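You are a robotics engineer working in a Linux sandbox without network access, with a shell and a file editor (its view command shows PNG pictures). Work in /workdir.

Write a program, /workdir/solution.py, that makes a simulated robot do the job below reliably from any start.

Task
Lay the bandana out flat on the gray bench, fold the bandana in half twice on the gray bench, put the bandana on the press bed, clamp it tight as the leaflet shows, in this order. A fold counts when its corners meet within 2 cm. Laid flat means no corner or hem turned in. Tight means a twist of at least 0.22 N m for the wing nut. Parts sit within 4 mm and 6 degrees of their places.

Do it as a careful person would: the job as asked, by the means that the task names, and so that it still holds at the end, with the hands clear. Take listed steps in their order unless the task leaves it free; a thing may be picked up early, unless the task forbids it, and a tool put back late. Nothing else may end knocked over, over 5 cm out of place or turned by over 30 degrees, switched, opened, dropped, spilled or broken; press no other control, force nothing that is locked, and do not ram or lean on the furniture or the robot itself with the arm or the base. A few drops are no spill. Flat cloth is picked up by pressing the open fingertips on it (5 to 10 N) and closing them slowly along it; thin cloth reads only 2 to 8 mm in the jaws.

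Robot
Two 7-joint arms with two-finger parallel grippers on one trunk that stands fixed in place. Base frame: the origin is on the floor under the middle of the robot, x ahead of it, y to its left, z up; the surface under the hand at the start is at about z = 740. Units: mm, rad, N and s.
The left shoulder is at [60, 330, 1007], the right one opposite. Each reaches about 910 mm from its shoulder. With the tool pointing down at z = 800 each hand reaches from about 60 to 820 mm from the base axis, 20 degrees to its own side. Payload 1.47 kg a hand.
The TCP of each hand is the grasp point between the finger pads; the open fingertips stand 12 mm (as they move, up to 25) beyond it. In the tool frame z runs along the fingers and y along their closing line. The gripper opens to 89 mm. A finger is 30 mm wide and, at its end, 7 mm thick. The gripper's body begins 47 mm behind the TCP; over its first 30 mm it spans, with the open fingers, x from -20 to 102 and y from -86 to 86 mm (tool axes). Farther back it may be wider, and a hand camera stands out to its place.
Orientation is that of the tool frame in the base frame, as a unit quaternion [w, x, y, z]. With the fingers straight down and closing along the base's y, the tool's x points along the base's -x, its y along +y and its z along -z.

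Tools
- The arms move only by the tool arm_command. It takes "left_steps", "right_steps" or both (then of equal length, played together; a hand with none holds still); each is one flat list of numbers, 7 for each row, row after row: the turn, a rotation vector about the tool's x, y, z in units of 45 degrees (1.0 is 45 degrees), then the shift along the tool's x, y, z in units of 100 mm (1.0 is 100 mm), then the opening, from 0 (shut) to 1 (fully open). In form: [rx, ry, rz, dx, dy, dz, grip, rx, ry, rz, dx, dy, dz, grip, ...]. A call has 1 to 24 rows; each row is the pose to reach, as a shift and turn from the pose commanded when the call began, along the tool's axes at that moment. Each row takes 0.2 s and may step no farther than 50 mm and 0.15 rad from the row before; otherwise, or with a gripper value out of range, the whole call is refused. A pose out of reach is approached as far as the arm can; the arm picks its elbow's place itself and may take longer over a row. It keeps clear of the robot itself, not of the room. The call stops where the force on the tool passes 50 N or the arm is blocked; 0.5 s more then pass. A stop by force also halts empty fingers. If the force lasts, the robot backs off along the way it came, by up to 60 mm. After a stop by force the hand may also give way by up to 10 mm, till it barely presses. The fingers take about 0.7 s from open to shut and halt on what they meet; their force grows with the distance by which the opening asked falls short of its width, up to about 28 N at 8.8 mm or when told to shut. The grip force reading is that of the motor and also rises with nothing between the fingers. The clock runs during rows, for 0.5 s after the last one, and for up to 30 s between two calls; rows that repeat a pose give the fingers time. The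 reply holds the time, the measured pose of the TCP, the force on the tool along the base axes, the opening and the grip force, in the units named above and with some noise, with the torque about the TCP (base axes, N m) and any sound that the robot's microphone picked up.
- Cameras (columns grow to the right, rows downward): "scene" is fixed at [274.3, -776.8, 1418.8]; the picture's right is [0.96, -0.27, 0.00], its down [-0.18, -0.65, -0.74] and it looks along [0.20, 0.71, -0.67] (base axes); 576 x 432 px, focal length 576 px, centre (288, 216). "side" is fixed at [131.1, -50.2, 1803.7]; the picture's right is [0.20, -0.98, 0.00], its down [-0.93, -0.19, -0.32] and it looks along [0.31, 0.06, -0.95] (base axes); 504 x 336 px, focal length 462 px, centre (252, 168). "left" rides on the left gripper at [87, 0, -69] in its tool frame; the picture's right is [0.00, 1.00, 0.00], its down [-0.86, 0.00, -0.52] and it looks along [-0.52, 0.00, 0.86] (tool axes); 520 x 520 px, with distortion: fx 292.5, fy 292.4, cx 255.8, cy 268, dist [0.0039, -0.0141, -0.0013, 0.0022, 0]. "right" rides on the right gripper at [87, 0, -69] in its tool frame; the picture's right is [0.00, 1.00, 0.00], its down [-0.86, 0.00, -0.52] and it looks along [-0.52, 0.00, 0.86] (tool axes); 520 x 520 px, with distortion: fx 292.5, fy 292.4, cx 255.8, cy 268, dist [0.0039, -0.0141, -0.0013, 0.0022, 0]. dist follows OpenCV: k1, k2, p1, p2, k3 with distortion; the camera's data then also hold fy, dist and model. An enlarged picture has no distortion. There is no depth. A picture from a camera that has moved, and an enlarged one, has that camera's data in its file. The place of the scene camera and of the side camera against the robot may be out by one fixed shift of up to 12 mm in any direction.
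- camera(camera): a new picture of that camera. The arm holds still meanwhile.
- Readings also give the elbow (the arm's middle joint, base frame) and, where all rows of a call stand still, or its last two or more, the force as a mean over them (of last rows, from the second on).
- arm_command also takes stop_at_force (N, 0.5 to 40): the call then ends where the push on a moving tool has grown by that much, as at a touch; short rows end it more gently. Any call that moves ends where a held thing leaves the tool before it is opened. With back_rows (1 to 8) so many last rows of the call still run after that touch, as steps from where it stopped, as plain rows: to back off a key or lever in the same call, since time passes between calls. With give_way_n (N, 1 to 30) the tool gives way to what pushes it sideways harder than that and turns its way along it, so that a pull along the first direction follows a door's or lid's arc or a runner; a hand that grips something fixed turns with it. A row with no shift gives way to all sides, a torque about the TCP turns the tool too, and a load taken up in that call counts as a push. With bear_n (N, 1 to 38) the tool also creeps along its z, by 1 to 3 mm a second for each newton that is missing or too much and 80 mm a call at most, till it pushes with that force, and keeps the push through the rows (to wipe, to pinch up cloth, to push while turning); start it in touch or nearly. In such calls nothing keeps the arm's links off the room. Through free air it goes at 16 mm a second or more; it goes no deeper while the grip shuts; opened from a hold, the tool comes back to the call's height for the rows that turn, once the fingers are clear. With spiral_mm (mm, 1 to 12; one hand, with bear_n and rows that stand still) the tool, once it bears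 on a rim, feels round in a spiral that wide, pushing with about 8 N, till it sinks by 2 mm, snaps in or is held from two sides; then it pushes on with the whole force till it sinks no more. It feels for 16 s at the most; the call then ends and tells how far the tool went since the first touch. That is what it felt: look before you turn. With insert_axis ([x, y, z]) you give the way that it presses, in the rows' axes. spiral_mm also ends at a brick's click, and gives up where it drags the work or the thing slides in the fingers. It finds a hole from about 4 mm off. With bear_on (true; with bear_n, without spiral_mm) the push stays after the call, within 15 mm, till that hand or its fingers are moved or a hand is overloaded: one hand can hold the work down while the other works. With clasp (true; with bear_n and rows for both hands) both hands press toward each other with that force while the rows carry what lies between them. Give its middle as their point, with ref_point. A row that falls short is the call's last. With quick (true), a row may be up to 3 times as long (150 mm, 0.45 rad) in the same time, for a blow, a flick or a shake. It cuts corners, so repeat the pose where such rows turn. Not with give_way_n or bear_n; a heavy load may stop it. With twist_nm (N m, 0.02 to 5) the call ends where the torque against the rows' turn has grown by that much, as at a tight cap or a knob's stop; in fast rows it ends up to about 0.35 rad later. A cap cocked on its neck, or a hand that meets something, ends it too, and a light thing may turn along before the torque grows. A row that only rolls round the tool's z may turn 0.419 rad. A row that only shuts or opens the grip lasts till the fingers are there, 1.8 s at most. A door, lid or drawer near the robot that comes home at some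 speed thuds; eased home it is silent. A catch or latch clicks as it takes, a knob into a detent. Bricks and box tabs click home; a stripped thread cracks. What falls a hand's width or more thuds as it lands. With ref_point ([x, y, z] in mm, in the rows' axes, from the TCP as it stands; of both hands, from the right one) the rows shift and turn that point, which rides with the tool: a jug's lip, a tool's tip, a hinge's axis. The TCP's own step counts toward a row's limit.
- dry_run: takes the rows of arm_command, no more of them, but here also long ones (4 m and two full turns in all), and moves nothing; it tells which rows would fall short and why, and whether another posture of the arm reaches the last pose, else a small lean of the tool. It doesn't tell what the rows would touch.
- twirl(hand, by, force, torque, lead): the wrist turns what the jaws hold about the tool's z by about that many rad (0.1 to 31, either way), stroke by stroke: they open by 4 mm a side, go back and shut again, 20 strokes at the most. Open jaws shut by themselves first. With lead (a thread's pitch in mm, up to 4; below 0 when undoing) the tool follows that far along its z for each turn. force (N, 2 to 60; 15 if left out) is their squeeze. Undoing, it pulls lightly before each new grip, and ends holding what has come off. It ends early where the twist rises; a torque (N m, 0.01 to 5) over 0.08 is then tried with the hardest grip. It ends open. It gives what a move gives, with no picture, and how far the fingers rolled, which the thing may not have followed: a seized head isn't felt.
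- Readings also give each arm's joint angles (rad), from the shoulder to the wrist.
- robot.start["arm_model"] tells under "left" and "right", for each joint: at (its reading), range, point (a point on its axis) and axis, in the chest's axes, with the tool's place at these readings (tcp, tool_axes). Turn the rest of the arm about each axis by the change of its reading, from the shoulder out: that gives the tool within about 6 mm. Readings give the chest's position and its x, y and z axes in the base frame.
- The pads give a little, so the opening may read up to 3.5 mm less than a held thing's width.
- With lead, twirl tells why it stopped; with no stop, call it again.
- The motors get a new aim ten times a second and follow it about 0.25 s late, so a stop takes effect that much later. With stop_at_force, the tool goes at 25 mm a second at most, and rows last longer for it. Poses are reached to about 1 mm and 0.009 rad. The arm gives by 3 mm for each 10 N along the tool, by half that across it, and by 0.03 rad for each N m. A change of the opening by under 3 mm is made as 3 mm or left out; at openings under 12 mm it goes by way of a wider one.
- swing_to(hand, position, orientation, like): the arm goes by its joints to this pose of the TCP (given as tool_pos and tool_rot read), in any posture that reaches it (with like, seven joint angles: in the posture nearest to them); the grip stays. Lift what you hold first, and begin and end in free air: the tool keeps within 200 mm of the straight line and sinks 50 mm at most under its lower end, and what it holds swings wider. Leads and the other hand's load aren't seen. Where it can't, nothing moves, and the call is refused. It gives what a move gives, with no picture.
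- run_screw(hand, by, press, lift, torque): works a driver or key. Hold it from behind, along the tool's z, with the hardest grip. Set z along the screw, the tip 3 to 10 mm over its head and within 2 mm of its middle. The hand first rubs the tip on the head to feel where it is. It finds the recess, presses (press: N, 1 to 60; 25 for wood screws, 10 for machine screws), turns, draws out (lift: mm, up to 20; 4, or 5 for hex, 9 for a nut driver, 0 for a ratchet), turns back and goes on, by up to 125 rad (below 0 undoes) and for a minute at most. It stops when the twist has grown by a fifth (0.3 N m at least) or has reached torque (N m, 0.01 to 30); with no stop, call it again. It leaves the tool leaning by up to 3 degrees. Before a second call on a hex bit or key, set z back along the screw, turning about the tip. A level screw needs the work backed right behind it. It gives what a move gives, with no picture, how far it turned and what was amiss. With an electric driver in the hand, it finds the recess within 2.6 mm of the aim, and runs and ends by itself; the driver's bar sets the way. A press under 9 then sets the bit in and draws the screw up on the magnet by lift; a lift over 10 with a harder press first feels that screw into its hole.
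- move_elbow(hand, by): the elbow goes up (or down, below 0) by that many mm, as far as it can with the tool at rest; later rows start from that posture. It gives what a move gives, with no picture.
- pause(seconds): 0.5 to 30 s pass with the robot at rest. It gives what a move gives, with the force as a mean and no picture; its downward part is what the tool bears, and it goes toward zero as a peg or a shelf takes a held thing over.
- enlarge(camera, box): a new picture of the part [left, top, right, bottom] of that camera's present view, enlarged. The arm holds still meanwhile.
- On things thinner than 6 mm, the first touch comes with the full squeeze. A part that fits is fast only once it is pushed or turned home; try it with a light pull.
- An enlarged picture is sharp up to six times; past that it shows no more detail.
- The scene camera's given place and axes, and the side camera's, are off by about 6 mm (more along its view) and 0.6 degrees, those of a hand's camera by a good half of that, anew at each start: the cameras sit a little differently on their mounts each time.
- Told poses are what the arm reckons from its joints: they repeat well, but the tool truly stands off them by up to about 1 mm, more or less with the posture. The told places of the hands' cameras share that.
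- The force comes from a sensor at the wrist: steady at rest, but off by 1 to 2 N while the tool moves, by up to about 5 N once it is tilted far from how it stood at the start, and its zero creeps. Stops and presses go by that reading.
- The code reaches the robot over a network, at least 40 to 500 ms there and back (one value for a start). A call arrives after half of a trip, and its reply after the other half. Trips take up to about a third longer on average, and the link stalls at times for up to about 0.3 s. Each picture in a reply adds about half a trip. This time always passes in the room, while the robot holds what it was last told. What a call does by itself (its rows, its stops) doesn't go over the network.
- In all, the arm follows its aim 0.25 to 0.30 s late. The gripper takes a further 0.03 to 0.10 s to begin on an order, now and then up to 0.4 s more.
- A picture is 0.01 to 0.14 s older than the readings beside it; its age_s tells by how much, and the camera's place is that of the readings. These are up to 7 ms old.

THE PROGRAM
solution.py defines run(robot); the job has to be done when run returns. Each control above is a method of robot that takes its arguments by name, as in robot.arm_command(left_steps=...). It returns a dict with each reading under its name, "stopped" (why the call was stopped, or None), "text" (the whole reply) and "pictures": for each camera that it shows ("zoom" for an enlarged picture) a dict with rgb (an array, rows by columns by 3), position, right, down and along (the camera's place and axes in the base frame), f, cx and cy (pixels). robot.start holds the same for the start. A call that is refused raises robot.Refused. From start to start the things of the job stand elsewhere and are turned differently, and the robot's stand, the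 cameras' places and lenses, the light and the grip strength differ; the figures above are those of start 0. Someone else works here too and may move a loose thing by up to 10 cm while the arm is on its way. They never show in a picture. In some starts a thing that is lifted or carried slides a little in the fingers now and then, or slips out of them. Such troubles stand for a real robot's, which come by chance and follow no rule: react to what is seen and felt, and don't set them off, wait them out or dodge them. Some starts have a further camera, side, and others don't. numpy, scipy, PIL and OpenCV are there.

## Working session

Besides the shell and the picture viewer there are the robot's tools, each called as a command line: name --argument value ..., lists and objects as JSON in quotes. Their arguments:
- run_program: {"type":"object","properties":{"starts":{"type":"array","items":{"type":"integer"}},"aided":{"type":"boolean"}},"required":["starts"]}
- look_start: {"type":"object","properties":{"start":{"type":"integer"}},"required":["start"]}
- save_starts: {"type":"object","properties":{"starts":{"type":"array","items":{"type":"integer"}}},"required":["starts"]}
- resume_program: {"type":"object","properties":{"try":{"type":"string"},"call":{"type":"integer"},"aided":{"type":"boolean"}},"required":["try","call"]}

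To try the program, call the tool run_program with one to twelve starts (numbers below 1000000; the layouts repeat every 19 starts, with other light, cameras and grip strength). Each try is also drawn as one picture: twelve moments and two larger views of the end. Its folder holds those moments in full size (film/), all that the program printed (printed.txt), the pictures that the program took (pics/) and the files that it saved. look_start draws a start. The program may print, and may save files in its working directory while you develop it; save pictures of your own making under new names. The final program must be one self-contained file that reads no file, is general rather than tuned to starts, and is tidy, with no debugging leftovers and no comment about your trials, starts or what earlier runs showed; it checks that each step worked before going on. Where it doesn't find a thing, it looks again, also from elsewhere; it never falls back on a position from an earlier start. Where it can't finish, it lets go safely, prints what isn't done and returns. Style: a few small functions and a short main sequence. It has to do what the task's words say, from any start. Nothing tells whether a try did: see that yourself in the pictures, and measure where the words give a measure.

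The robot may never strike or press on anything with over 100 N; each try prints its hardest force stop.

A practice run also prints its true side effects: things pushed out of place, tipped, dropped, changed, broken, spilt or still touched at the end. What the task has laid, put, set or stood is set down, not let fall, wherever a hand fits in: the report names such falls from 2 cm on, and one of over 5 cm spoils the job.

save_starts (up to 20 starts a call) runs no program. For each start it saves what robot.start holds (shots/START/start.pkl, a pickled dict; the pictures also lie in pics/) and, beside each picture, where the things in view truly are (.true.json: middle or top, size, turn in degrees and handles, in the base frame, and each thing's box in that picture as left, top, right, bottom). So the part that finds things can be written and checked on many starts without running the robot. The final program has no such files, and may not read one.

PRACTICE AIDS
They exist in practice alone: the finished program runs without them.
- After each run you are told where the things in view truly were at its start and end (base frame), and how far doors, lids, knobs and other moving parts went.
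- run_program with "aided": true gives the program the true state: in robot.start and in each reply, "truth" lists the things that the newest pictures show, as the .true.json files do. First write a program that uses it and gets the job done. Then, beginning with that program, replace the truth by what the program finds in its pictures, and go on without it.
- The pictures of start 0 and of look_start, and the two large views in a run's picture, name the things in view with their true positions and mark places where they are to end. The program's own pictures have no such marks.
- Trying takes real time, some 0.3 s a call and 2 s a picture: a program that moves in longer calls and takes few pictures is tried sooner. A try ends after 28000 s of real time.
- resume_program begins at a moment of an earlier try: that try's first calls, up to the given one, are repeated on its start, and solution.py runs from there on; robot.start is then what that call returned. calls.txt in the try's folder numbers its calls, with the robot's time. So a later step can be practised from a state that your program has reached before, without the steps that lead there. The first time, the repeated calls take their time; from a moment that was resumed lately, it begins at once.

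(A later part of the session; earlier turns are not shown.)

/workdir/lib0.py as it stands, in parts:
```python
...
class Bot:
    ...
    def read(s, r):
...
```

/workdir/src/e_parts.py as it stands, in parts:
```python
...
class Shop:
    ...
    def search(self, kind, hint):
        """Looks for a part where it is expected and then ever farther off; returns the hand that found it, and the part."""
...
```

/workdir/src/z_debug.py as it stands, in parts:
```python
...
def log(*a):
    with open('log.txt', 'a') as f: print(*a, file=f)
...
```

View /workdir/v/a.png

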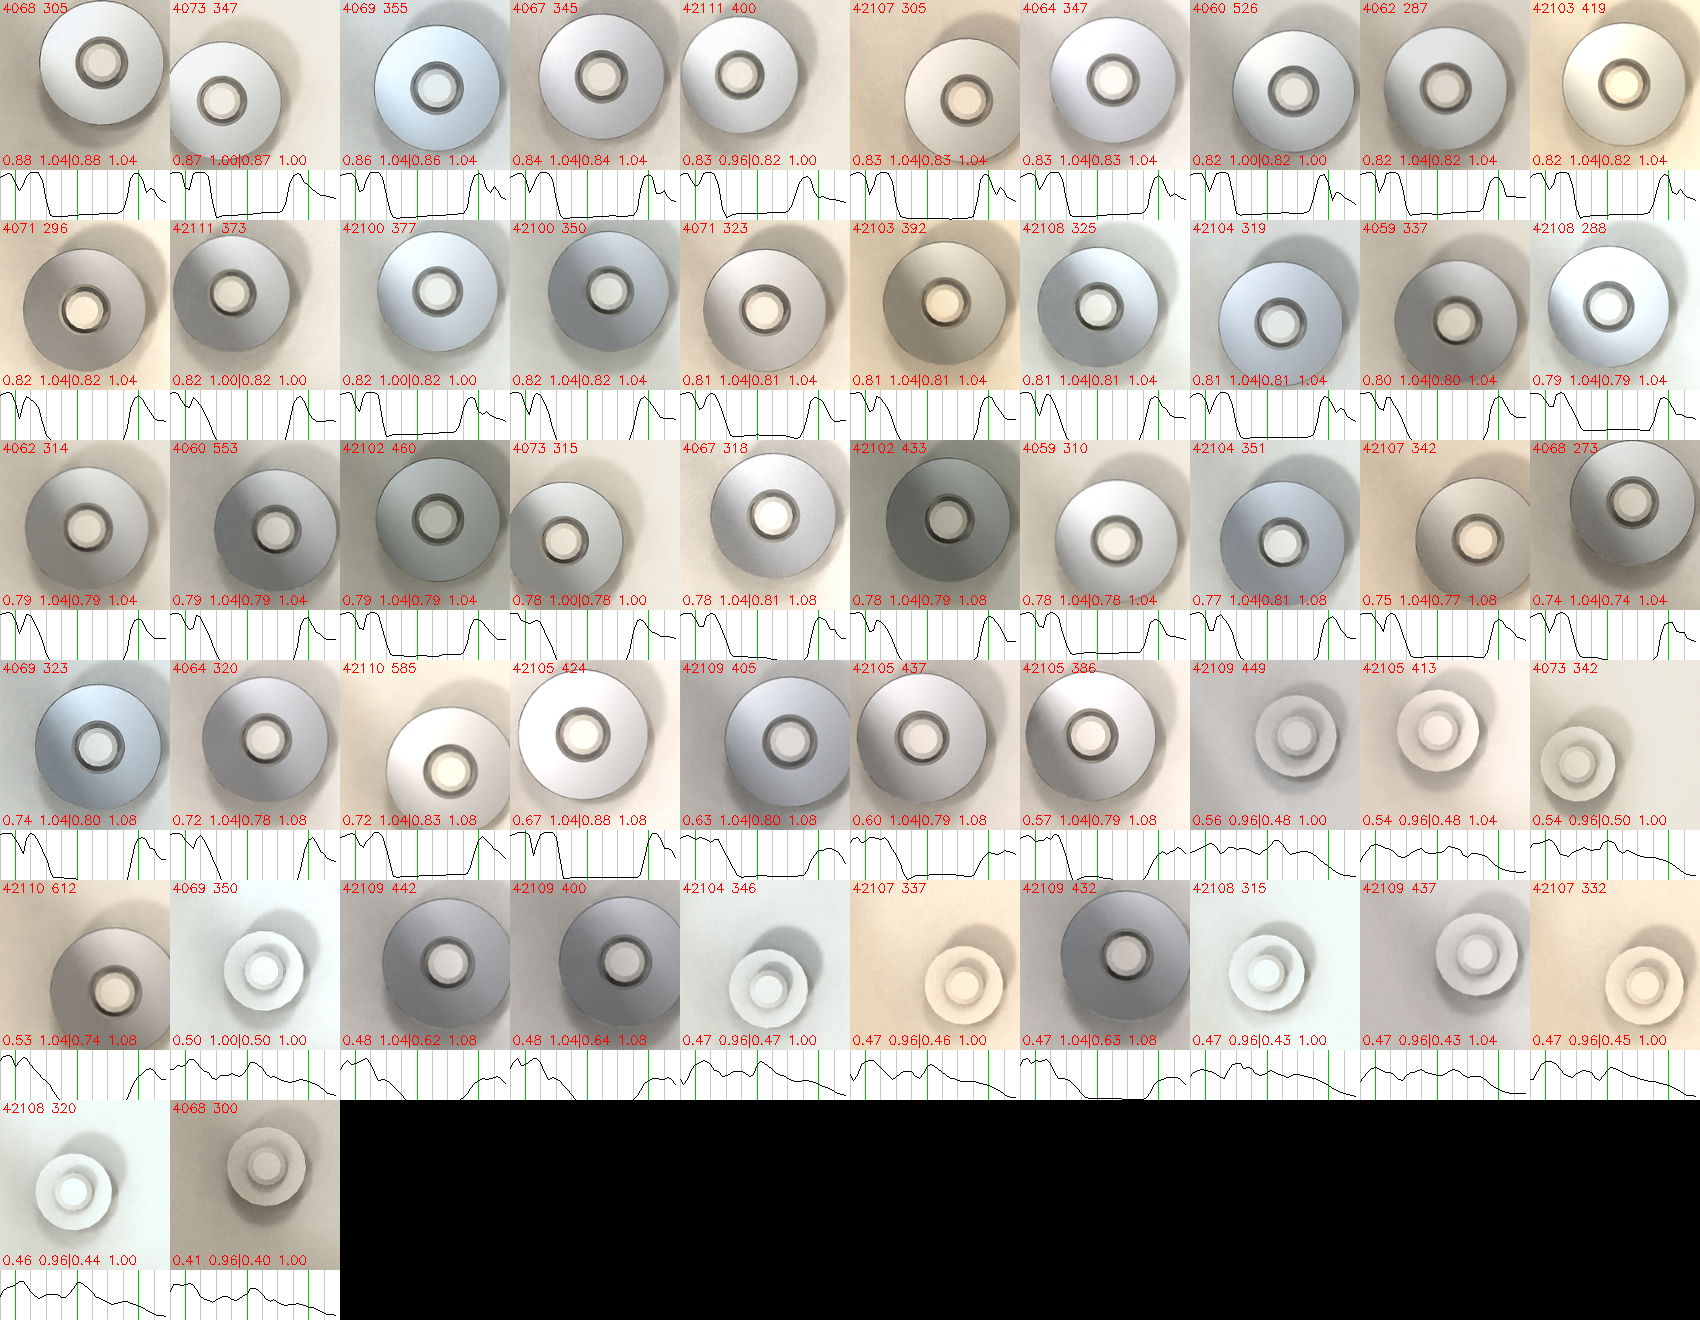

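```bash
cd /workdir && R=runs/042_start; python3 - <<'E'
import cv2,numpy as np
R='runs/042_start106/'
a=cv2.imread(R+'p262.png'); print(a.shape)
h,w=a.shape[:2]
c=a[int(h*.24):int(h*.44),int(w*.22):int(w*.8)]
c=cv2.resize(c,(1600,int(1600*c.shape[0]/c.shape[1])),interpolation=cv2.INTER_CUBIC)
row=np.hstack([cv2.resize(cv2.imread(R+'p%d.png'%n),(400,400)) for n in (245,247,267,269)])
f=cv2.imread(R+'film.png'); print(f.shape)
cv2.imwrite('v/a.png',np.vstack([c,row]))
E
cat runs/04[02]_*/log.txt runs/03[3-9]_*/log.txt | grep -E '^PECK (plate|bar|puck|collar)' | awk '{print}' | cut -c1-110 | sort | awk '{k=$2; c[k]++; if (k=="plate"||k=="bar") print}'
```

```text
(520, 520, 3)
(1000, 1280, 3)
PECK bar 0 False [ 0.1 -0.1] -6.3 [ 0.3  1.  -1.1] [-0.02, 0.02, 0.0] 28.1
PECK bar 0 False [ 0.1 -0.1] -7.0 [-0.8  0.3 -0.7] [-0.02, 0.04, 0.0] 28.1
PECK bar 0 False [ 0.2 -0. ] -5.5 [-0.1  0.4 -1. ] [-0.03, 0.03, 0.0] 28.2
PECK bar 0 False [ 0.2 -0.1] -5.5 [-0.2  0.  -1.1] [-0.01, -0.05, -0.01] 27.9
PECK bar 0 False [ 0.3 -0.1] -6.1 [ 0.1  0.4 -1. ] [-0.04, 0.0, 0.0] 28.0
PECK bar 0 False [ 0.3 -0.1] -7.1 [-0.9  0.  -0.6] [0.01, 0.01, 0.0] 28.0
PECK bar 0 False [ 0.5 -0.2] -6.7 [-0.1 -0.3 -0.1] [0.04, 0.04, -0.02] 28.1
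PECK bar 0 False [-0.  0.] -5.4 [-0.7  0.7  0.7] [-0.02, 0.04, -0.01] 28.1
PECK bar 0 False [-0.1  0.2] -6.1 [-0.6 -0.1 -0.5] [0.01, -0.01, 0.01] 28.1
PECK bar 0 False [-0.1 -0.2] -6.5 [-0.1  0.2 -0.5] [-0.05, 0.02, 0.0] 28.1
PECK bar 0 False [-0.1 -0.2] -6.5 [-0.4  0.1 -0.7] [0.01, -0.05, 0.0] 27.9
PECK bar 0 False [-0.1 -0.2] -6.8 [ 0.9  0.4 -0.2] [-0.06, 0.05, 0.0] 28.1
PECK bar 0 False [-0.2  0. ] -5.7 [ 0.   0.2 -0.8] [0.0, -0.02, 0.01] 28.2
PECK bar 0 False [-0.2  0. ] -6.2 [-0.3 -0.5 -1.2] [0.01, 0.01, 0.0] 27.9
PECK bar 0 False [-0.2 -0.1] -5.7 [-0.1 -0.3 -0.7] [0.03, 0.01, 0.0] 28.1
PECK bar 0 False [-0.2 -0.1] -6.5 [ 1.6 -1.  -0.6] [-0.06, 0.0, 0.22] 28.0
PECK bar 0 False [-0.2 -0.2] -6.0 [ 0.4  0.1 -0.6] [0.06, 0.02, 0.0] 28.1
PECK bar 0 False [-0.2 -0.3] -7.1 [-0.2 -0.7 -1.5] [0.03, 0.0, 0.0] 27.9
PECK bar 0 False [-0.2 -0.4] -6.2 [-0.4  0.1 -0.5] [-0.01, 0.0, 0.01] 28.0
PECK bar 0 False [-0.3 -0. ] -5.6 [ 1.  -0.6 -0.5] [0.03, 0.05, 0.05] 28.0
PECK bar 0 False [-0.4 -0. ] -5.9 [ 0.1  0.1 -0.9] [-0.04, 0.02, 0.01] 28.0
PECK bar 0 False [-0.4 -0.2] -5.5 [-0.4 -0.3 -2.1] [0.0, 0.05, 0.0] 28.1
PECK bar 0 False [0.1 0. ] -6.0 [ 0.6 -0.6 -0.7] [-0.02, 0.01, -0.03] 27.9
PECK bar 0 False [0.1 0. ] -6.1 [-0.5  0.6 -0.7] [-0.04, 0.02, -0.02] 28.1
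PECK bar 0 False [0.2 0. ] -6.1 [ 0.4 -0.3  0.2] [-0.05, -0.01, -0.01] 27.9
PECK bar 0 False [0.4 0. ] -6.6 [ 0.2 -0.6 -0.6] [0.0, -0.01, 0.0] 28.1
PECK bar 0 True [ 0.1 -0. ] -5.8 [ 0.2  0.6 -0.6] [0.05, -0.07, -0.06] 28.1
PECK bar 0 True [ 0.3 -0.1] -5.7 [-0.3 -0.1 -0.6] [-0.03, 0.08, -0.05] 28.1
PECK bar 0 True [ 0.6 -0.5] -0.9 [-0.4 -0.6 -0.5] [0.0, 0.01, 0.0] 27.9
PECK bar 0 True [-0.2 -0.2] -6.6 [ 0.4 -0.1 -1.5] [0.07, 0.08, 0.01] 28.1
PECK bar 0 True [-0.3 -0.2] -5.0 [1.4 0.  2. ] [-0.06, 0.34, 0.02] 28.1
PECK bar 1 False [-0.  -0.2] -7.3 [ 0.1 -0.1 -0.8] [0.01, 0.01, 0.04] 28.1
PECK bar 1 False [-0.1  0.1] -6.0 [-0.1 -0.8 -0.6] [0.03, 0.0, 0.0] 27.9
PECK bar 1 False [-0.1 -0.2] -5.6 [-0.3 -0.1 -0.9] [0.01, -0.03, 0.0] 28.1
PECK bar 1 False [0.1 0. ] -6.3 [-0.4  0.2 -0.2] [-0.02, 0.0, 0.01] 28.1
PECK bar 1 True [0. 0.] -6.4 [ 0.4  0.7 -0.4] [0.0, -0.1, 0.0] 28.1
PECK bar 2 True [0.6 0.6] -5.9 [ 0.3  0.8 -1. ] [-0.08, 0.07, 0.01] 28.1
PECK bar 3 True [-0.4 -0.6] -5.1 [ 0.6 -0.2  2. ] [0.04, -0.5, -0.04] 28.1
PECK bar 4 True [-0.4  0.6] -7.0 [4.7 0.1 0.6] [0.05, 0.22, 0.03] 28.1
PECK bar 5 True [ 0.2 -0.3] -5.8 [ 0.7  1.9 -0.2] [-0.05, 0.23, 0.06] 28.1
PECK bar 6 True [0.  1.6] -6.3 [ 0.5  0.5 -0.7] [-0.08, -0.02, 0.01] 28.1
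PECK bar 7 True [-0.  -1.8] -4.1 [0.6 3.  0.8] [-0.01, -0.17, 0.05] 28.1
PECK bar 8 True [-0.  -0.3] -6.1 [3.4 2.3 1. ] [-0.05, 0.35, 0.02] 28.1
PECK bar 9 False [-0.2  0.2] -7.6 [ 1.3  0.5 -0.5] [0.02, 0.05, 0.03] 28.1
PECK plate 0 False [ 0.  -0.3] -5.7 [ 0.1  0.  -1.5] [-0.02, 0.02, 0.01] 14.0
PECK plate 0 False [ 0.  -0.3] -6.5 [-0.6  0.6 -1.2] [0.01, -0.02, 0.0] 14.1
PECK plate 0 False [ 0.1 -0.3] -6.1 [ 0.7  0.2 -0.6] [0.02, -0.03, 0.01] 14.0
PECK plate 0 False [ 0.1 -0.4] -6.6 [-0.3 -0.4 -1.1] [0.07, 0.01, 0.0] 14.0
PECK plate 0 False [ 0.2 -0.1] -5.8 [ 0.   0.2 -0.7] [-0.03, 0.02, -0.01] 14.0
PECK plate 0 False [ 0.2 -0.2] -6.5 [-0.2  0.4 -1.3] [-0.01, -0.01, 0.0] 14.1
PECK plate 0 False [ 0.3 -0.1] -6.1 [ 0.   0.3 -1.2] [-0.02, -0.01, 0.0] 14.0
PECK plate 0 False [ 0.3 -0.2] -6.5 [-0.1  0.  -1.6] [0.04, 0.0, 0.0] 14.1
PECK plate 0 False [ 0.7 -0.1] -3.7 [ 3.3 -0.9  1.5] [0.0, -0.02, 0.06] 14.0
PECK plate 0 False [-0.  -0.2] -7.3 [ 0.3 -0.3 -1.2] [0.01, 0.02, 0.01] 13.9
PECK plate 0 False [-0.1  0. ] -5.2 [-0.5  0.6 -1.9] [-0.03, 0.01, 0.02] 14.0
PECK plate 0 False [-0.1  0.1] -5.6 [-0.5  0.3 -1.3] [-0.03, -0.07, 0.0] 14.0
PECK plate 0 False [-0.1 -0.1] -6.4 [-0.5 -0.2 -1.4] [0.01, -0.03, 0.0] 14.0
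PECK plate 0 False [-0.1 -0.1] -6.6 [-0.5 -0.2 -1.1] [0.04, -0.02, -0.02] 14.1
PECK plate 0 False [-0.1 -0.2] -6.0 [-0.2  0.4 -1.1] [-0.03, -0.03, 0.02] 14.0
PECK plate 0 False [-0.1 -0.3] -6.0 [ 0.4  1.  -1.5] [-0.04, 0.02, 0.01] 14.0
PECK plate 0 False [-0.2 -0.1] -6.3 [-0.8 -0.3 -1.4] [-0.03, -0.03, 0.01] 14.0
PECK plate 0 False [-0.2 -0.1] -6.6 [-0.3 -0.5 -1.4] [0.03, -0.02, -0.03] 13.9
PECK plate 0 False [-0.2 -0.1] -6.7 [-0.3  0.1 -1.3] [0.03, -0.05, -0.01] 14.1
PECK plate 0 False [-0.2 -0.2] -5.6 [-0.2 -0.2 -1.1] [0.0, -0.01, 0.02] 14.0
PECK plate 0 False [-0.2 -0.3] -6.5 [ 0.4 -0.4 -1.6] [0.03, 0.02, 0.0] 14.0
PECK plate 0 False [-0.3 -0. ] -5.3 [ 0.  -0.3 -1.2] [-0.04, 0.01, 0.03] 13.9
PECK plate 0 False [-0.3 -0. ] -6.1 [-0.2  0.2 -1.6] [0.0, 0.01, 0.0] 14.0
PECK plate 0 False [-0.3 -0.1] -6.1 [-0.1  0.5 -1.4] [-0.07, 0.01, 0.01] 14.0
PECK plate 0 False [-0.3 -0.1] -6.3 [ 0.2 -0.2 -1.5] [0.03, -0.04, 0.04] 14.0
PECK plate 0 False [-0.3 -0.2] -7.1 [ 0.   0.  -1.2] [-0.01, -0.03, 0.0] 14.1
PECK plate 0 False [-0.4  0.1] -6.1 [ 0.1 -0.1 -1.4] [-0.06, 0.01, 0.01] 14.0
PECK plate 0 False [-0.4  0.3] -5.3 [ 0.1 -0.7 -2. ] [0.04, 0.03, 0.06] 14.1
PECK plate 0 False [-0.4 -0.1] -6.3 [ 0.1  0.1 -1.2] [0.01, 0.04, 0.01] 14.0
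PECK plate 0 False [-0.4 -0.7] -6.8 [-0.4 -0.2 -1.8] [-0.02, 0.0, 0.01] 14.1
PECK plate 0 False [-0.5  0. ] -5.0 [ 0.3  0.2 -1.1] [-0.06, -0.02, 0.01] 14.0
PECK plate 0 False [-0.6 -0. ] -5.5 [ 1.  -0.3 -1.2] [0.02, -0.03, 0.03] 14.0
PECK plate 0 False [-0.9 -0.3] -7.0 [ 0.4 -0.6 -1.4] [-0.01, 0.0, 0.0] 14.0
PECK plate 0 False [0.  0.1] -6.0 [-0.1  0.  -1.9] [-0.06, 0.03, 0.01] 14.0
PECK plate 0 False [0.1 0. ] -6.2 [-0.8  1.5 -0.4] [0.03, 0.01, -0.05] 13.9
PECK plate 0 False [0.1 0.2] -5.9 [-0.2  0.1 -1.3] [0.02, 0.05, 0.0] 14.0
PECK plate 0 False [0.2 0. ] -6.1 [-0.3  0.1 -1.5] [-0.01, -0.03, -0.01] 14.0
PECK plate 0 False [0.2 0.1] -5.5 [-0.5 -0.2 -1.1] [0.04, 0.0, 0.0] 14.0
PECK plate 0 False [0.3 0. ] -6.5 [ 0.1  0.2 -1.4] [0.02, 0.03, 0.01] 14.0
PECK plate 0 True [ 0.1 -0. ] -5.3 [ 0.  -1.1 -0.9] [0.1, -0.05, 0.02] 13.9
PECK plate 0 True [ 0.2 -0.2] -7.4 [-1.6  0.4 -0.5] [0.01, 0.09, 0.02] 13.9
PECK plate 0 True [ 1.4 -0.6] -2.2 [-0.1 -0.6 -0.2] [0.01, -0.09, 0.01] 14.1
PECK plate 0 True [-0.  -0.1] -3.4 [-0.6  0.5 -1.2] [0.02, 0.02, 0.0] 14.0
PECK plate 0 True [-0.2  0.1] -3.3 [-0.7  0.2 -1.4] [-0.02, 0.02, 0.0] 14.1
PECK plate 0 True [-0.3 -0.3] -6.3 [ 0.   0.2 -1.3] [-0.1, 0.04, 0.01] 14.0
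PECK plate 0 True [-0.3 -0.3] -6.3 [ 0.7  0.5 -1.2] [-0.04, 0.09, 0.0] 13.9
PECK plate 0 True [0.3 0.2] -5.9 [-0.2 -0.5 -2.2] [0.05, -0.07, -0.01] 14.1
PECK plate 0 True [2.1 0. ] -2.0 [ 0.  -0.2  0.1] [0.02, -0.15, 0.0] 14.0
PECK plate 1 False [ 0.  -0.2] -5.9 [ 0.3  0.7 -1.2] [-0.03, 0.06, 0.01] 13.9
PECK plate 1 False [ 0.1 -0. ] -6.5 [ 0.3 -0.5 -1. ] [-0.06, -0.02, -0.03] 13.9
PECK plate 1 False [ 0.1 -0.1] -5.2 [-0.7  0.5 -1.1] [-0.01, -0.01, 0.0] 14.0
PECK plate 1 False [-0.1  0. ] -6.1 [-0.1  0.2 -1. ] [-0.07, 0.02, -0.01] 14.0
PECK plate 1 False [-0.1 -0. ] -5.8 [-0.3 -0.1 -0.8] [0.01, 0.01, 0.0] 13.9
PECK plate 1 False [-0.4 -0. ] -5.6 [-0.1 -1.4 -1.1] [-0.03, 0.0, 0.0] 14.1
PECK plate 1 False [-0.8 -0. ] -6.4 [ 0.1 -0.2 -0.9] [0.04, -0.06, -0.01] 14.0
PECK plate 1 False [0.  0.7] -2.9 [-2.9 -0.3  3. ] [-0.02, -0.01, 0.0] 14.1
PECK plate 1 False [0.3 0.1] -5.8 [ 0.1 -0.5 -2.4] [0.03, 0.05, -0.01] 14.1
```

View /workdir/v/a.png

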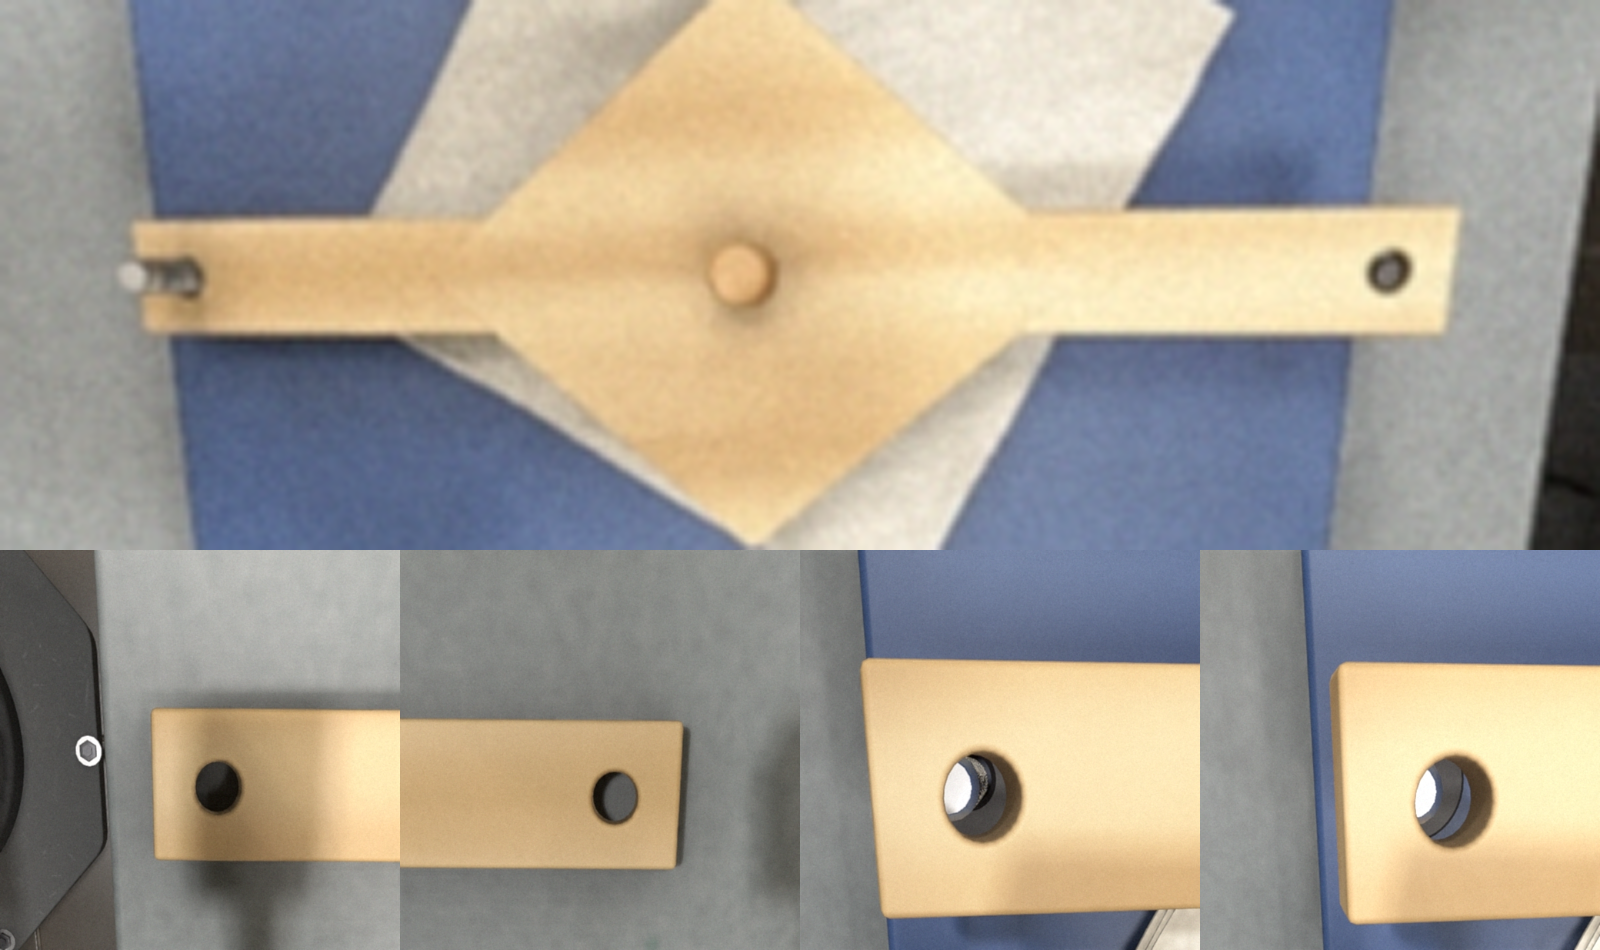

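```bash
cd /workdir && for s in 100 101 102 103 104 105 106 107 108 109 110 111; do echo "== $s"; awk '/^FLAT True/{on=1; print prev} on&&/^(SHEET|RESULT|SPAN|OFFSET|TROUBLE|BITE|held)/{print "  " substr($0,1,135)} /^(TROUBLE|CLOTH DONE)/{on=0} {prev=$0}' runs/042_start$s/log.txt | grep -v held; done
```

```text
== 100
SHEET box 338 335 area 1.002 short [1. 3. 0. 5.] sides [326. 333. 333. 329.] flaws [9. 2. 0. 3.] wave 5
  SHEET box 336 168 area 0.510 short [2. 2. 2. 3.] sides [333. 168. 335. 164.] flaws [ 25.  75.  98. 154.] wave 2
  RESULT {'left': 3.1, 'right': 2.7} [-0.2  0.8  0.2]
  SPAN 127.0 151.90266620438234 {'left': 3.1, 'right': 2.7}
  SHEET box 171 168 area 0.252 short [3. 1. 4. 3.] sides [169. 160. 166. 167.] flaws [ 78. 127. 162. 129.] wave 4
  BITE 2.4
  SHEET box 177 167 area 0.255 short [5. 8. 8. 4.] sides [177. 162. 163. 168.] flaws [ 77. 125. 173. 128.] wave 4
  OFFSET [-20.5  -3.9] 67.20165252685547
== 101
SHEET box 335 334 area 0.996 short [1. 4. 1. 4.] sides [326. 333. 329. 326.] flaws [9. 5. 2. 7.] wave 5
  SHEET box 341 168 area 0.507 short [2. 3. 2. 9.] sides [333. 169. 334. 164.] flaws [ 23.  76.  96. 156.] wave 3
  RESULT {'left': 2.3, 'right': 2.1} [-0.1  0.   0.2]
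  RESULT {'left': 2.7, 'right': 2.1} [-0.1  0.2  0.4]
  SPAN 120.29472275858359 140.7415340631077 {'left': 2.7, 'right': 2.1}
  SHEET box 185 182 area 0.270 short [ 4. 32.  6.  4.] sides [191. 192. 163. 157.] flaws [119.  77. 130. 171.] wave 10
  TROUBLE the second fold is not true
SHEET box 335 332 area 1.000 short [2. 2. 3. 4.] sides [330. 323. 331. 325.] flaws [ 5.  4. 11.  8.] wave 5
  SHEET box 335 170 area 0.509 short [ 4.  0.  2. 11.] sides [334. 166. 333. 163.] flaws [ 26.  75.  99. 164.] wave 5
  RESULT {'left': 3.1, 'right': 2.7} [-0.1  0.4  0.3]
  SPAN 128.0 154.3648187841979 {'left': 3.1, 'right': 2.7}
  SHEET box 177 168 area 0.256 short [1. 1. 3. 1.] sides [167. 161. 171. 167.] flaws [123. 165. 123.  80.] wave 3
  TROUBLE the second fold is not true
== 102
SHEET box 338 335 area 1.012 short [2. 6. 3. 5.] sides [333. 334. 327. 334.] flaws [5. 2. 5. 8.] wave 3
  SHEET box 341 170 area 0.517 short [2. 2. 4. 5.] sides [335. 169. 340. 166.] flaws [ 23.  77.  98. 156.] wave 4
  RESULT {'left': 2.0, 'right': 2.0} [ 0.1 -0.4 -0.3]
  RESULT {'left': 2.0, 'right': 2.0} [-0.4  0.  -0.4]
  RESULT {'left': 2.0, 'right': 2.0} [-0.4 -0.5 -0.3]
  TROUBLE the hems cannot be gripped for the second fold
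SHEET box 339 337 area 1.008 short [5. 2. 6. 3.] sides [335. 328. 331. 333.] flaws [1. 3. 9. 4.] wave 5
  SHEET box 343 171 area 0.518 short [9. 3. 3. 8.] sides [343. 169. 335. 165.] flaws [ 23.  76.  98. 165.] wave 5
  RESULT {'left': 3.1, 'right': 3.1} [ 0.3 -0.1 -0.1]
  SPAN 127.56693404252567 150.42962592774856 {'left': 3.1, 'right': 2.8}
  SHEET box 177 171 area 0.262 short [1. 1. 2. 7.] sides [166. 161. 175. 173.] flaws [123. 165. 122.  79.] wave 3
  BITE 3.1
  SHEET box 176 171 area 0.254 short [ 6.  4.  2. 10.] sides [163. 153. 176. 177.] flaws [128. 174. 124.  77.] wave 4
  OFFSET [7.7 8.4] 143.5045509338379
== 103
SHEET box 336 330 area 0.999 short [1. 5. 4. 2.] sides [331. 327. 332. 324.] flaws [7. 9. 6. 4.] wave 3
  SHEET box 337 170 area 0.519 short [3. 3. 2. 2.] sides [335. 169. 335. 169.] flaws [ 23.  75.  96. 151.] wave 2
  RESULT {'left': 2.0, 'right': 2.6} [ 0.5 -0.5  0.7]
  RESULT {'left': 2.3, 'right': 2.6} [ 0.6 -0.2  0.8]
  RESULT {'left': 2.6, 'right': 2.6} [ 1.1 -0.4  0.6]
  SPAN 117.0 145.75859194346123 {'left': 2.6, 'right': 2.6}
  SHEET box 214 178 area 0.282 short [ 1.  1. 10. 13.] sides [157. 174. 223. 155.] flaws [132. 174. 101.  79.] wave 16
  TROUBLE the second fold is not true
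SHEET box 337 334 area 1.001 short [2. 1. 6. 0.] sides [321. 334. 332. 329.] flaws [3. 9. 4. 2.] wave 6
  SHEET box 339 170 area 0.517 short [3. 2. 4. 1.] sides [335. 171. 338. 167.] flaws [152.  97.  76.  23.] wave 4
  RESULT {'left': 3.3, 'right': 3.3} [ 0.6 -0.1  0.5]
  SPAN 128.0 150.85953630228454 {'left': 3.3, 'right': 3.3}
  SHEET box 169 166 area 0.247 short [4. 0. 2. 1.] sides [164. 159. 165. 167.] flaws [126. 165. 127.  80.] wave 2
  BITE 3.6
  SHEET box 170 167 area 0.251 short [4. 4. 1. 3.] sides [168. 159. 167. 169.] flaws [126. 165. 125.  79.] wave 2
  OFFSET [12.1  5.7] 140.07902145385742
== 104
SHEET box 339 334 area 1.014 short [2. 1. 1. 1.] sides [336. 325. 332. 330.] flaws [2. 8. 1. 3.] wave 3
  SHEET box 340 170 area 0.520 short [1. 3. 1. 2.] sides [339. 168. 335. 165.] flaws [154.  96.  76.  22.] wave 4
  RESULT {'left': 3.1, 'right': 2.9} [ 0.2 -0.4 -1.4]
  SPAN 128.0 153.77699071109728 {'left': 3.1, 'right': 2.9}
  SHEET box 172 172 area 0.261 short [2. 0. 3. 4.] sides [168. 164. 171. 172.] flaws [122. 160. 124.  79.] wave 1
  BITE 2.9
  SHEET box 170 169 area 0.250 short [6. 4. 4. 3.] sides [164. 156. 172. 171.] flaws [127. 171. 126.  78.] wave 3
  OFFSET [12.2  1.6] 140.19522857666016
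== 105
SHEET box 342 341 area 1.045 short [2. 1. 2. 2.] sides [338. 332. 331. 341.] flaws [4. 2. 1. 2.] wave 4
  SHEET box 342 173 area 0.534 short [4. 2. 1. 2.] sides [343. 169. 339. 169.] flaws [ 21.  76.  96. 152.] wave 3
  RESULT {'left': 3.6, 'right': 3.2} [-0.6  0.6 -1. ]
  SPAN 131.0 154.06572407206443 {'left': 3.6, 'right': 3.2}
  SHEET box 173 171 area 0.265 short [1. 3. 2. 3.] sides [168. 167. 174. 171.] flaws [123. 160. 122.  77.] wave 2
  BITE 2.1
  SHEET box 168 165 area 0.241 short [ 6.  2. 16.  1.] sides [162. 159. 168. 164.] flaws [ 82. 131. 174. 130.] wave 7
  OFFSET [-7.2  1.8] 62.478328704833984
== 106
SHEET box 338 336 area 1.023 short [2. 2. 3. 2.] sides [332. 334. 333. 328.] flaws [2. 1. 2. 8.] wave 4
  SHEET box 343 172 area 0.521 short [2. 8. 1. 2.] sides [337. 167. 338. 168.] flaws [ 76.  23. 155.  96.] wave 4
  RESULT {'left': 2.9, 'right': 3.2} [-0.4  0.5  0.2]
  SPAN 129.844798589525 153.46507123019123 {'left': 2.9, 'right': 2.9}
  SHEET box 176 170 area 0.265 short [2. 2. 2. 8.] sides [165. 164. 179. 173.] flaws [125. 163. 121.  78.] wave 2
  BITE 2.0
  SHEET box 177 173 area 0.256 short [12. 11.  0.  1.] sides [189. 162. 148. 174.] flaws [ 77. 122. 177. 127.] wave 6
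  OFFSET [ -1.1 -26.3] 62.1912956237793
== 107
SHEET box 338 337 area 1.008 short [4. 3. 1. 0.] sides [335. 332. 330. 327.] flaws [10.  2.  3.  2.] wave 3
  SHEET box 340 170 area 0.516 short [0. 4. 1. 5.] sides [334. 169. 337. 169.] flaws [151.  97.  75.  23.] wave 3
  RESULT {'left': 12.5, 'right': 3.5} [ 0.   0.6 -0.1]
  RESULT {'left': 3.2, 'right': 3.5} [ 0.   0.8 -0.3]
  SPAN 120.98069703305615 134.0948871553079 {'left': 3.2, 'right': 3.5}
  SHEET box 174 168 area 0.252 short [5. 0. 1. 4.] sides [169. 157. 166. 172.] flaws [125. 165. 126.  80.] wave 4
  BITE 2.4
  SHEET box 170 169 area 0.247 short [ 3. 14.  0.  3.] sides [178. 166. 152. 165.] flaws [ 79. 128. 171. 129.] wave 6
  OFFSET [-18.6 -10.4] 69.14634704589844
== 108
SHEET box 338 335 area 1.008 short [2. 7. 4. 1.] sides [323. 334. 335. 326.] flaws [5. 8. 4. 2.] wave 5
  SHEET box 340 170 area 0.516 short [ 4.  1.  4. 11.] sides [334. 166. 337. 167.] flaws [ 25.  75.  97. 161.] wave 4
  RESULT {'left': 3.3, 'right': 3.7} [-0.4 -0.2  0.5]
  SPAN 128.95355735902777 151.4071348633811 {'left': 3.3, 'right': 3.3}
  SHEET box 172 170 area 0.256 short [1. 3. 2. 0.] sides [168. 166. 166. 166.] flaws [124. 162. 124.  80.] wave 2
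  BITE 3.7
  SHEET box 170 167 area 0.248 short [ 6. 10.  5.  3.] sides [174. 162. 158. 168.] flaws [ 78. 129. 173. 129.] wave 2
  OFFSET [-1.4  5.6] 57.84157180786133
== 109
SHEET box 343 341 area 1.042 short [6. 3. 5. 2.] sides [334. 340. 336. 336.] flaws [9. 2. 2. 3.] wave 5
  SHEET box 347 175 area 0.529 short [7. 1. 7. 3.] sides [345. 165. 343. 175.] flaws [ 75.  19. 156.  93.] wave 10
  RESULT {'left': 0.0, 'right': 2.0} [-0.4 -0.1 -0.4]
  RESULT {'left': 1.2, 'right': 2.0} [-0.3 -0.2 -0.1]
  RESULT {'left': 2.7, 'right': 2.0} [-0.6 -0.2 -0.5]
  SPAN 115.90190289216883 141.59534398204764 {'left': 2.7, 'right': 2.0}
  SHEET box 189 179 area 0.292 short [6. 7. 1. 4.] sides [186. 167. 187. 178.] flaws [118. 158. 113.  75.] wave 4
  TROUBLE the second fold is not true
SHEET box 342 341 area 1.038 short [0. 3. 3. 3.] sides [333. 331. 338. 335.] flaws [0. 5. 0. 0.] wave 6
  SHEET box 346 175 area 0.538 short [3. 2. 2. 3.] sides [342. 171. 343. 174.] flaws [ 19.  75.  94. 151.] wave 4
  RESULT {'left': 3.9, 'right': 2.3} [-0.4 -0.4 -0.9]
  SPAN 130.9838632902647 155.59561523121636 {'left': 3.9, 'right': 2.3}
  SHEET box 175 175 area 0.265 short [3. 1. 2. 1.] sides [172. 164. 170. 173.] flaws [121. 159. 122.  79.] wave 3
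  BITE 2.7
  SHEET box 171 171 area 0.255 short [5. 7. 3. 3.] sides [167. 159. 171. 170.] flaws [125. 169. 125.  79.] wave 3
  OFFSET [28.4  9.8] 134.0261573791504
== 110
SHEET box 342 341 area 1.022 short [5. 0. 5. 4.] sides [321. 334. 338. 340.] flaws [ 2. 13.  1.  1.] wave 7
  SHEET box 347 171 area 0.529 short [2. 3. 9. 1.] sides [340. 162. 345. 171.] flaws [ 75.  21. 166.  95.] wave 3
  RESULT {'left': 3.1, 'right': 2.8} [ 1.2 -1.   0.1]
  SPAN 129.0 149.93550091349277 {'left': 3.1, 'right': 2.8}
  SHEET box 176 170 area 0.263 short [7. 2. 1. 4.] sides [173. 165. 171. 169.] flaws [124. 161. 123.  80.] wave 2
  BITE 1.8
  SHEET box 170 166 area 0.246 short [ 4. 13.  3.  1.] sides [179. 165. 150. 165.] flaws [ 79. 128. 174. 129.] wave 4
  OFFSET [-10.7 -11.9] 64.63064575195312
== 111
SHEET box 332 331 area 0.980 short [1. 6. 1. 3.] sides [325. 329. 328. 325.] flaws [11.  7.  3.  6.] wave 4
  SHEET box 334 167 area 0.501 short [3. 3. 1. 1.] sides [332. 166. 328. 164.] flaws [ 26.  76. 100. 154.] wave 3
  RESULT {'left': 3.1, 'right': 3.1} [ 0.6 -1.4  0.9]
  SPAN 125.0 144.9089142929588 {'left': 3.1, 'right': 3.1}
  SHEET box 169 167 area 0.247 short [3. 2. 1. 1.] sides [170. 164. 158. 163.] flaws [ 80. 125. 166. 128.] wave 3
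  BITE 3.6
  SHEET box 172 170 area 0.252 short [1. 6. 5. 2.] sides [173. 166. 158. 169.] flaws [ 76. 125. 169. 126.] wave 2
  OFFSET [8.2 4.2] 49.188079833984375
```

```bash
cd /workdir && python3 - <<'E'
import glob,re
for d in sorted(glob.glob('runs/03[5-9]_*')+glob.glob('runs/04[0-2]_*')):
    L=open(d+'/log.txt').read().split('\n'); i=0
    while i<len(L):
        if L[i].startswith('RESULT'):
            j=i
            while not L[j].startswith('PINCH'): j-=1
            k=j-1
            while not L[k].startswith('SHEET'): k-=1
            f1=[l for l in L[:k] if l.startswith('PINCH')]
            p=[l for l in L[k:i] if l.startswith('PINCH')]
            fz=re.search(r'r\[([^\]]*)\] F\[([^\]]*)\]',L[j-1])
            res=[]; e=i; out=''
            while e<len(L) and not L[e].startswith(('SHEET','TROUBLE')):
                if L[e].startswith('RESULT'): res.append('/'.join(re.findall(r"': ([\d.]+)",L[e])))
                e+=1
            out=L[e][6:30] if e<len(L) else ''
            c=[l for l in L[e:e+3] if l.startswith('CORNERS')]
            print(d[5:8],d[14:].rjust(3),'f1',re.findall(r'\(\d+, ([\d.]+)',f1[-1]) if f1 else '','pinch',[re.findall(r'\(\d+, ([\d.]+)',x)[0] for x in p],'z',fz.group(1).split(',')[2],'F',fz.group(2).split(',')[2],res,out,re.search(r'max \d+',c[0]).group(0) if c else '')
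            i=e
        i+=1
E
```

```text
035  19 f1 ['1.9', '1.9'] pinch ['3.6'] z  766.2 F  5.9 ['3.1/3.6'] box 174 172 area 0.263 s max 17
035  20 f1 ['2.1', '2.1'] pinch ['3.1'] z  766.1 F  6.9 ['2.3/3.1'] box 178 174 area 0.270 s max 17
035  21 f1 ['2.1', '2.1'] pinch ['2.9'] z  766.2 F  6.1 ['3.1/2.9'] box 178 171 area 0.261 s max 12
035  22 f1 ['2.0', '2.0'] pinch ['2.9'] z  766.2 F  5.3 ['3.2/2.9'] box 176 173 area 0.268 s max 21
035  23 f1 ['1.9', '1.9'] pinch ['2.7'] z  766.3 F  4.5 ['3.0/2.7'] box 172 170 area 0.259 s max 55
035  24 f1 ['2.0', '2.0'] pinch ['2.9'] z  766.5 F  4.8 ['3.6/2.9'] box 177 170 area 0.258 s max 55
035  25 f1 ['1.9', '1.9'] pinch ['2.9'] z  766.7 F  5.1 ['2.9/2.9'] box 184 175 area 0.276 s max 33
035  26 f1 ['1.9', '1.9'] pinch ['2.9'] z  766.6 F  4.3 ['2.9/2.9'] box 171 170 area 0.255 s max 44
035  27 f1 ['2.0', '2.0'] pinch ['2.9'] z  766.5 F  5.3 ['3.3/2.9'] box 176 172 area 0.256 s max 12
035  28 f1 ['1.9', '1.9'] pinch ['3.2'] z  766.3 F  5.3 ['3.2/3.2'] box 175 172 area 0.263 s max 35
035  31 f1 ['2.1', '2.1'] pinch ['3.2'] z  766.3 F  5.7 ['12.3/3.2', '2.9/3.2'] box 184 179 area 0.283 s max 31
036  32 f1 ['1.9', '1.9'] pinch ['3.5'] z  766.2 F  5.6 ['4.3/3.5'] box 171 168 area 0.255 s max 27
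036  33 f1 ['2.0', '2.0'] pinch ['5.2'] z  765.9 F  5.3 ['3.2/5.2']  
036  34 f1 ['2.1', '2.1'] pinch ['2.9'] z  765.9 F  6.2 ['0.0/2.9']  
036  35 f1 ['1.9', '1.9'] pinch ['3.1'] z  766.3 F  6.8 ['11.2/3.1', '1.9/3.1'] box 182 166 area 0.262 s max 38
036  36 f1 ['2.0', '2.0'] pinch ['3.2'] z  766.3 F  7.4 ['3.2/3.2'] box 176 174 area 0.265 s max 15
036  38 f1 ['2.0', '2.0'] pinch ['2.8'] z  766.0 F  7.9 ['2.8/2.8'] box 181 179 area 0.276 s max 37
036  43 f1 ['1.9', '1.9'] pinch ['3.2'] z  766.4 F  5.3 ['3.2/3.2'] box 182 169 area 0.258 s max 20
037  36 f1 ['2.0', '2.0'] pinch ['2.7'] z  766.5 F  5.8 ['3.2/2.7'] box 176 172 area 0.264 s max 13
037  38 f1 ['2.0', '2.0'] pinch ['3.6'] z  766.1 F  6.2 ['3.1/3.6'] box 175 171 area 0.264 s max 10
037  39 f1 ['2.1', '2.1'] pinch ['3.1'] z  766.5 F  5.8 ['3.1/3.1'] box 174 170 area 0.259 s max 13
037  43 f1 ['1.9', '2.4'] pinch ['2.9'] z  766.4 F  7.3 ['3.2/2.9'] box 169 167 area 0.251 s max 8
040  57 f1 ['1.9', '1.9'] pinch ['8.4'] z  766.7 F  6.0 ['0.0/3.0', '0.0/3.0', '0.0/3.0'] E the hems cannot be gri 
040  59 f1 ['2.2', '4.0'] pinch ['3.2'] z  766.1 F  6.1 ['3.2/3.2'] box 171 171 area 0.256 s max 10
040  60 f1 ['2.1', '2.1'] pinch ['2.7'] z  766.2 F  5.8 ['2.4/2.7'] box 188 172 area 0.270 s max 40
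040  60 f1 ['2.1', '2.1'] pinch ['2.7'] z  766.3 F  5.8 ['4.5/2.7'] box 172 168 area 0.256 s max 16
040  62 f1 ['1.9', '1.9'] pinch ['2.9'] z  766.3 F  6.1 ['3.1/2.9'] box 172 170 area 0.257 s max 9
040  64 f1 ['2.1', '2.1'] pinch ['3.1'] z  766.3 F  5.2 ['3.1/3.1'] box 173 173 area 0.262 s max 8
040  65 f1 ['2.1', '2.1'] pinch ['3.7'] z  766.1 F  5.3 ['3.7/3.7'] box 171 170 area 0.259 s max 8
040  67 f1 ['2.0', '2.0'] pinch ['2.7'] z  766.3 F  6.0 ['3.2/2.7'] box 173 173 area 0.263 s max 13
040  68 f1 ['1.9', '1.9'] pinch ['2.9'] z  766.0 F  5.7 ['3.2/2.9'] box 173 173 area 0.264 s max 13
040  69 f1 ['2.0', '2.0'] pinch ['3.2'] z  766.6 F  6.2 ['3.2/3.2'] box 173 171 area 0.262 s max 12
040  71 f1 ['2.0', '2.0'] pinch ['5.6'] z  766.5 F  6.5 ['3.2/5.6'] box 172 170 area 0.257 s max 9
040  73 f1 ['2.0', '2.0'] pinch ['3.2'] z  766.3 F  5.0 ['3.2/3.2'] box 171 166 area 0.248 s max 10
040  75 f1 ['2.0', '2.0'] pinch ['2.7'] z  766.1 F  5.6 ['3.2/2.7'] box 175 172 area 0.259 s max 9
041  76 f1 ['2.0', '2.0'] pinch ['2.0'] z  766.4 F  4.2 ['2.7/2.0'] box 194 184 area 0.279 s max 46
041  80 f1 ['2.0', '2.0'] pinch ['2.8'] z  766.0 F  7.1 ['3.2/2.8'] box 172 162 area 0.236 s max 40
041  83 f1 ['2.3', '2.0'] pinch ['2.9'] z  766.0 F  5.2 ['3.2/2.9'] box 175 171 area 0.259 s max 15
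041  90 f1 ['2.1', '2.1'] pinch ['3.1'] z  766.3 F  5.6 ['2.1/3.1']  
042 100 f1 ['2.0', '2.0'] pinch ['2.7'] z  766.2 F  6.0 ['3.1/2.7'] box 171 168 area 0.252 s 
042 101 f1 ['2.1', '2.1'] pinch ['2.1'] z  765.8 F  6.6 ['2.3/2.1', '2.7/2.1'] box 185 182 area 0.270 s 
042 101 f1 ['2.1', '2.1'] pinch ['2.7'] z  766.1 F  5.5 ['3.1/2.7'] box 177 168 area 0.256 s 
042 102 f1 ['2.0', '2.0'] pinch ['2.0'] z  766.0 F  6.2 ['2.0/2.0', '2.0/2.0', '2.0/2.0'] E the hems cannot be gri 
042 102 f1 ['2.0', '2.5'] pinch ['3.1'] z  765.9 F  6.4 ['3.1/3.1'] box 177 171 area 0.262 s 
042 103 f1 ['2.0', '2.0'] pinch ['2.6'] z  766.0 F  6.2 ['2.0/2.6', '2.3/2.6', '2.6/2.6'] box 214 178 area 0.282 s 
042 103 f1 ['2.0', '2.0'] pinch ['3.3'] z  766.3 F  5.7 ['3.3/3.3'] box 169 166 area 0.247 s 
042 104 f1 ['2.1', '2.1'] pinch ['2.9'] z  766.1 F  5.8 ['3.1/2.9'] box 172 172 area 0.261 s 
042 105 f1 ['2.1', '2.1'] pinch ['3.2'] z  766.4 F  5.7 ['3.6/3.2'] box 173 171 area 0.265 s 
042 106 f1 ['2.0', '2.0'] pinch ['3.2'] z  765.3 F  6.7 ['2.9/3.2'] box 176 170 area 0.265 s 
042 107 f1 ['1.9', '1.9'] pinch ['3.5'] z  766.5 F  7.4 ['12.5/3.5', '3.2/3.5'] box 174 168 area 0.252 s 
042 108 f1 ['1.9', '1.9'] pinch ['3.7'] z  766.2 F  6.8 ['3.3/3.7'] box 172 170 area 0.256 s 
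042 109 f1 ['2.0', '2.0'] pinch ['7.0'] z  766.6 F  6.3 ['0.0/2.0', '1.2/2.0', '2.7/2.0'] box 189 179 area 0.292 s 
042 109 f1 ['2.0', '2.0'] pinch ['2.3'] z  766.6 F  5.4 ['3.9/2.3'] box 175 175 area 0.265 s 
042 110 f1 ['2.1', '2.1'] pinch ['2.8'] z  766.2 F  6.3 ['3.1/2.8'] box 176 170 area 0.263 s 
042 111 f1 ['2.1', '2.1'] pinch ['3.1'] z  766.1 F  5.1 ['3.1/3.1'] box 169 167 area 0.247 s 
```

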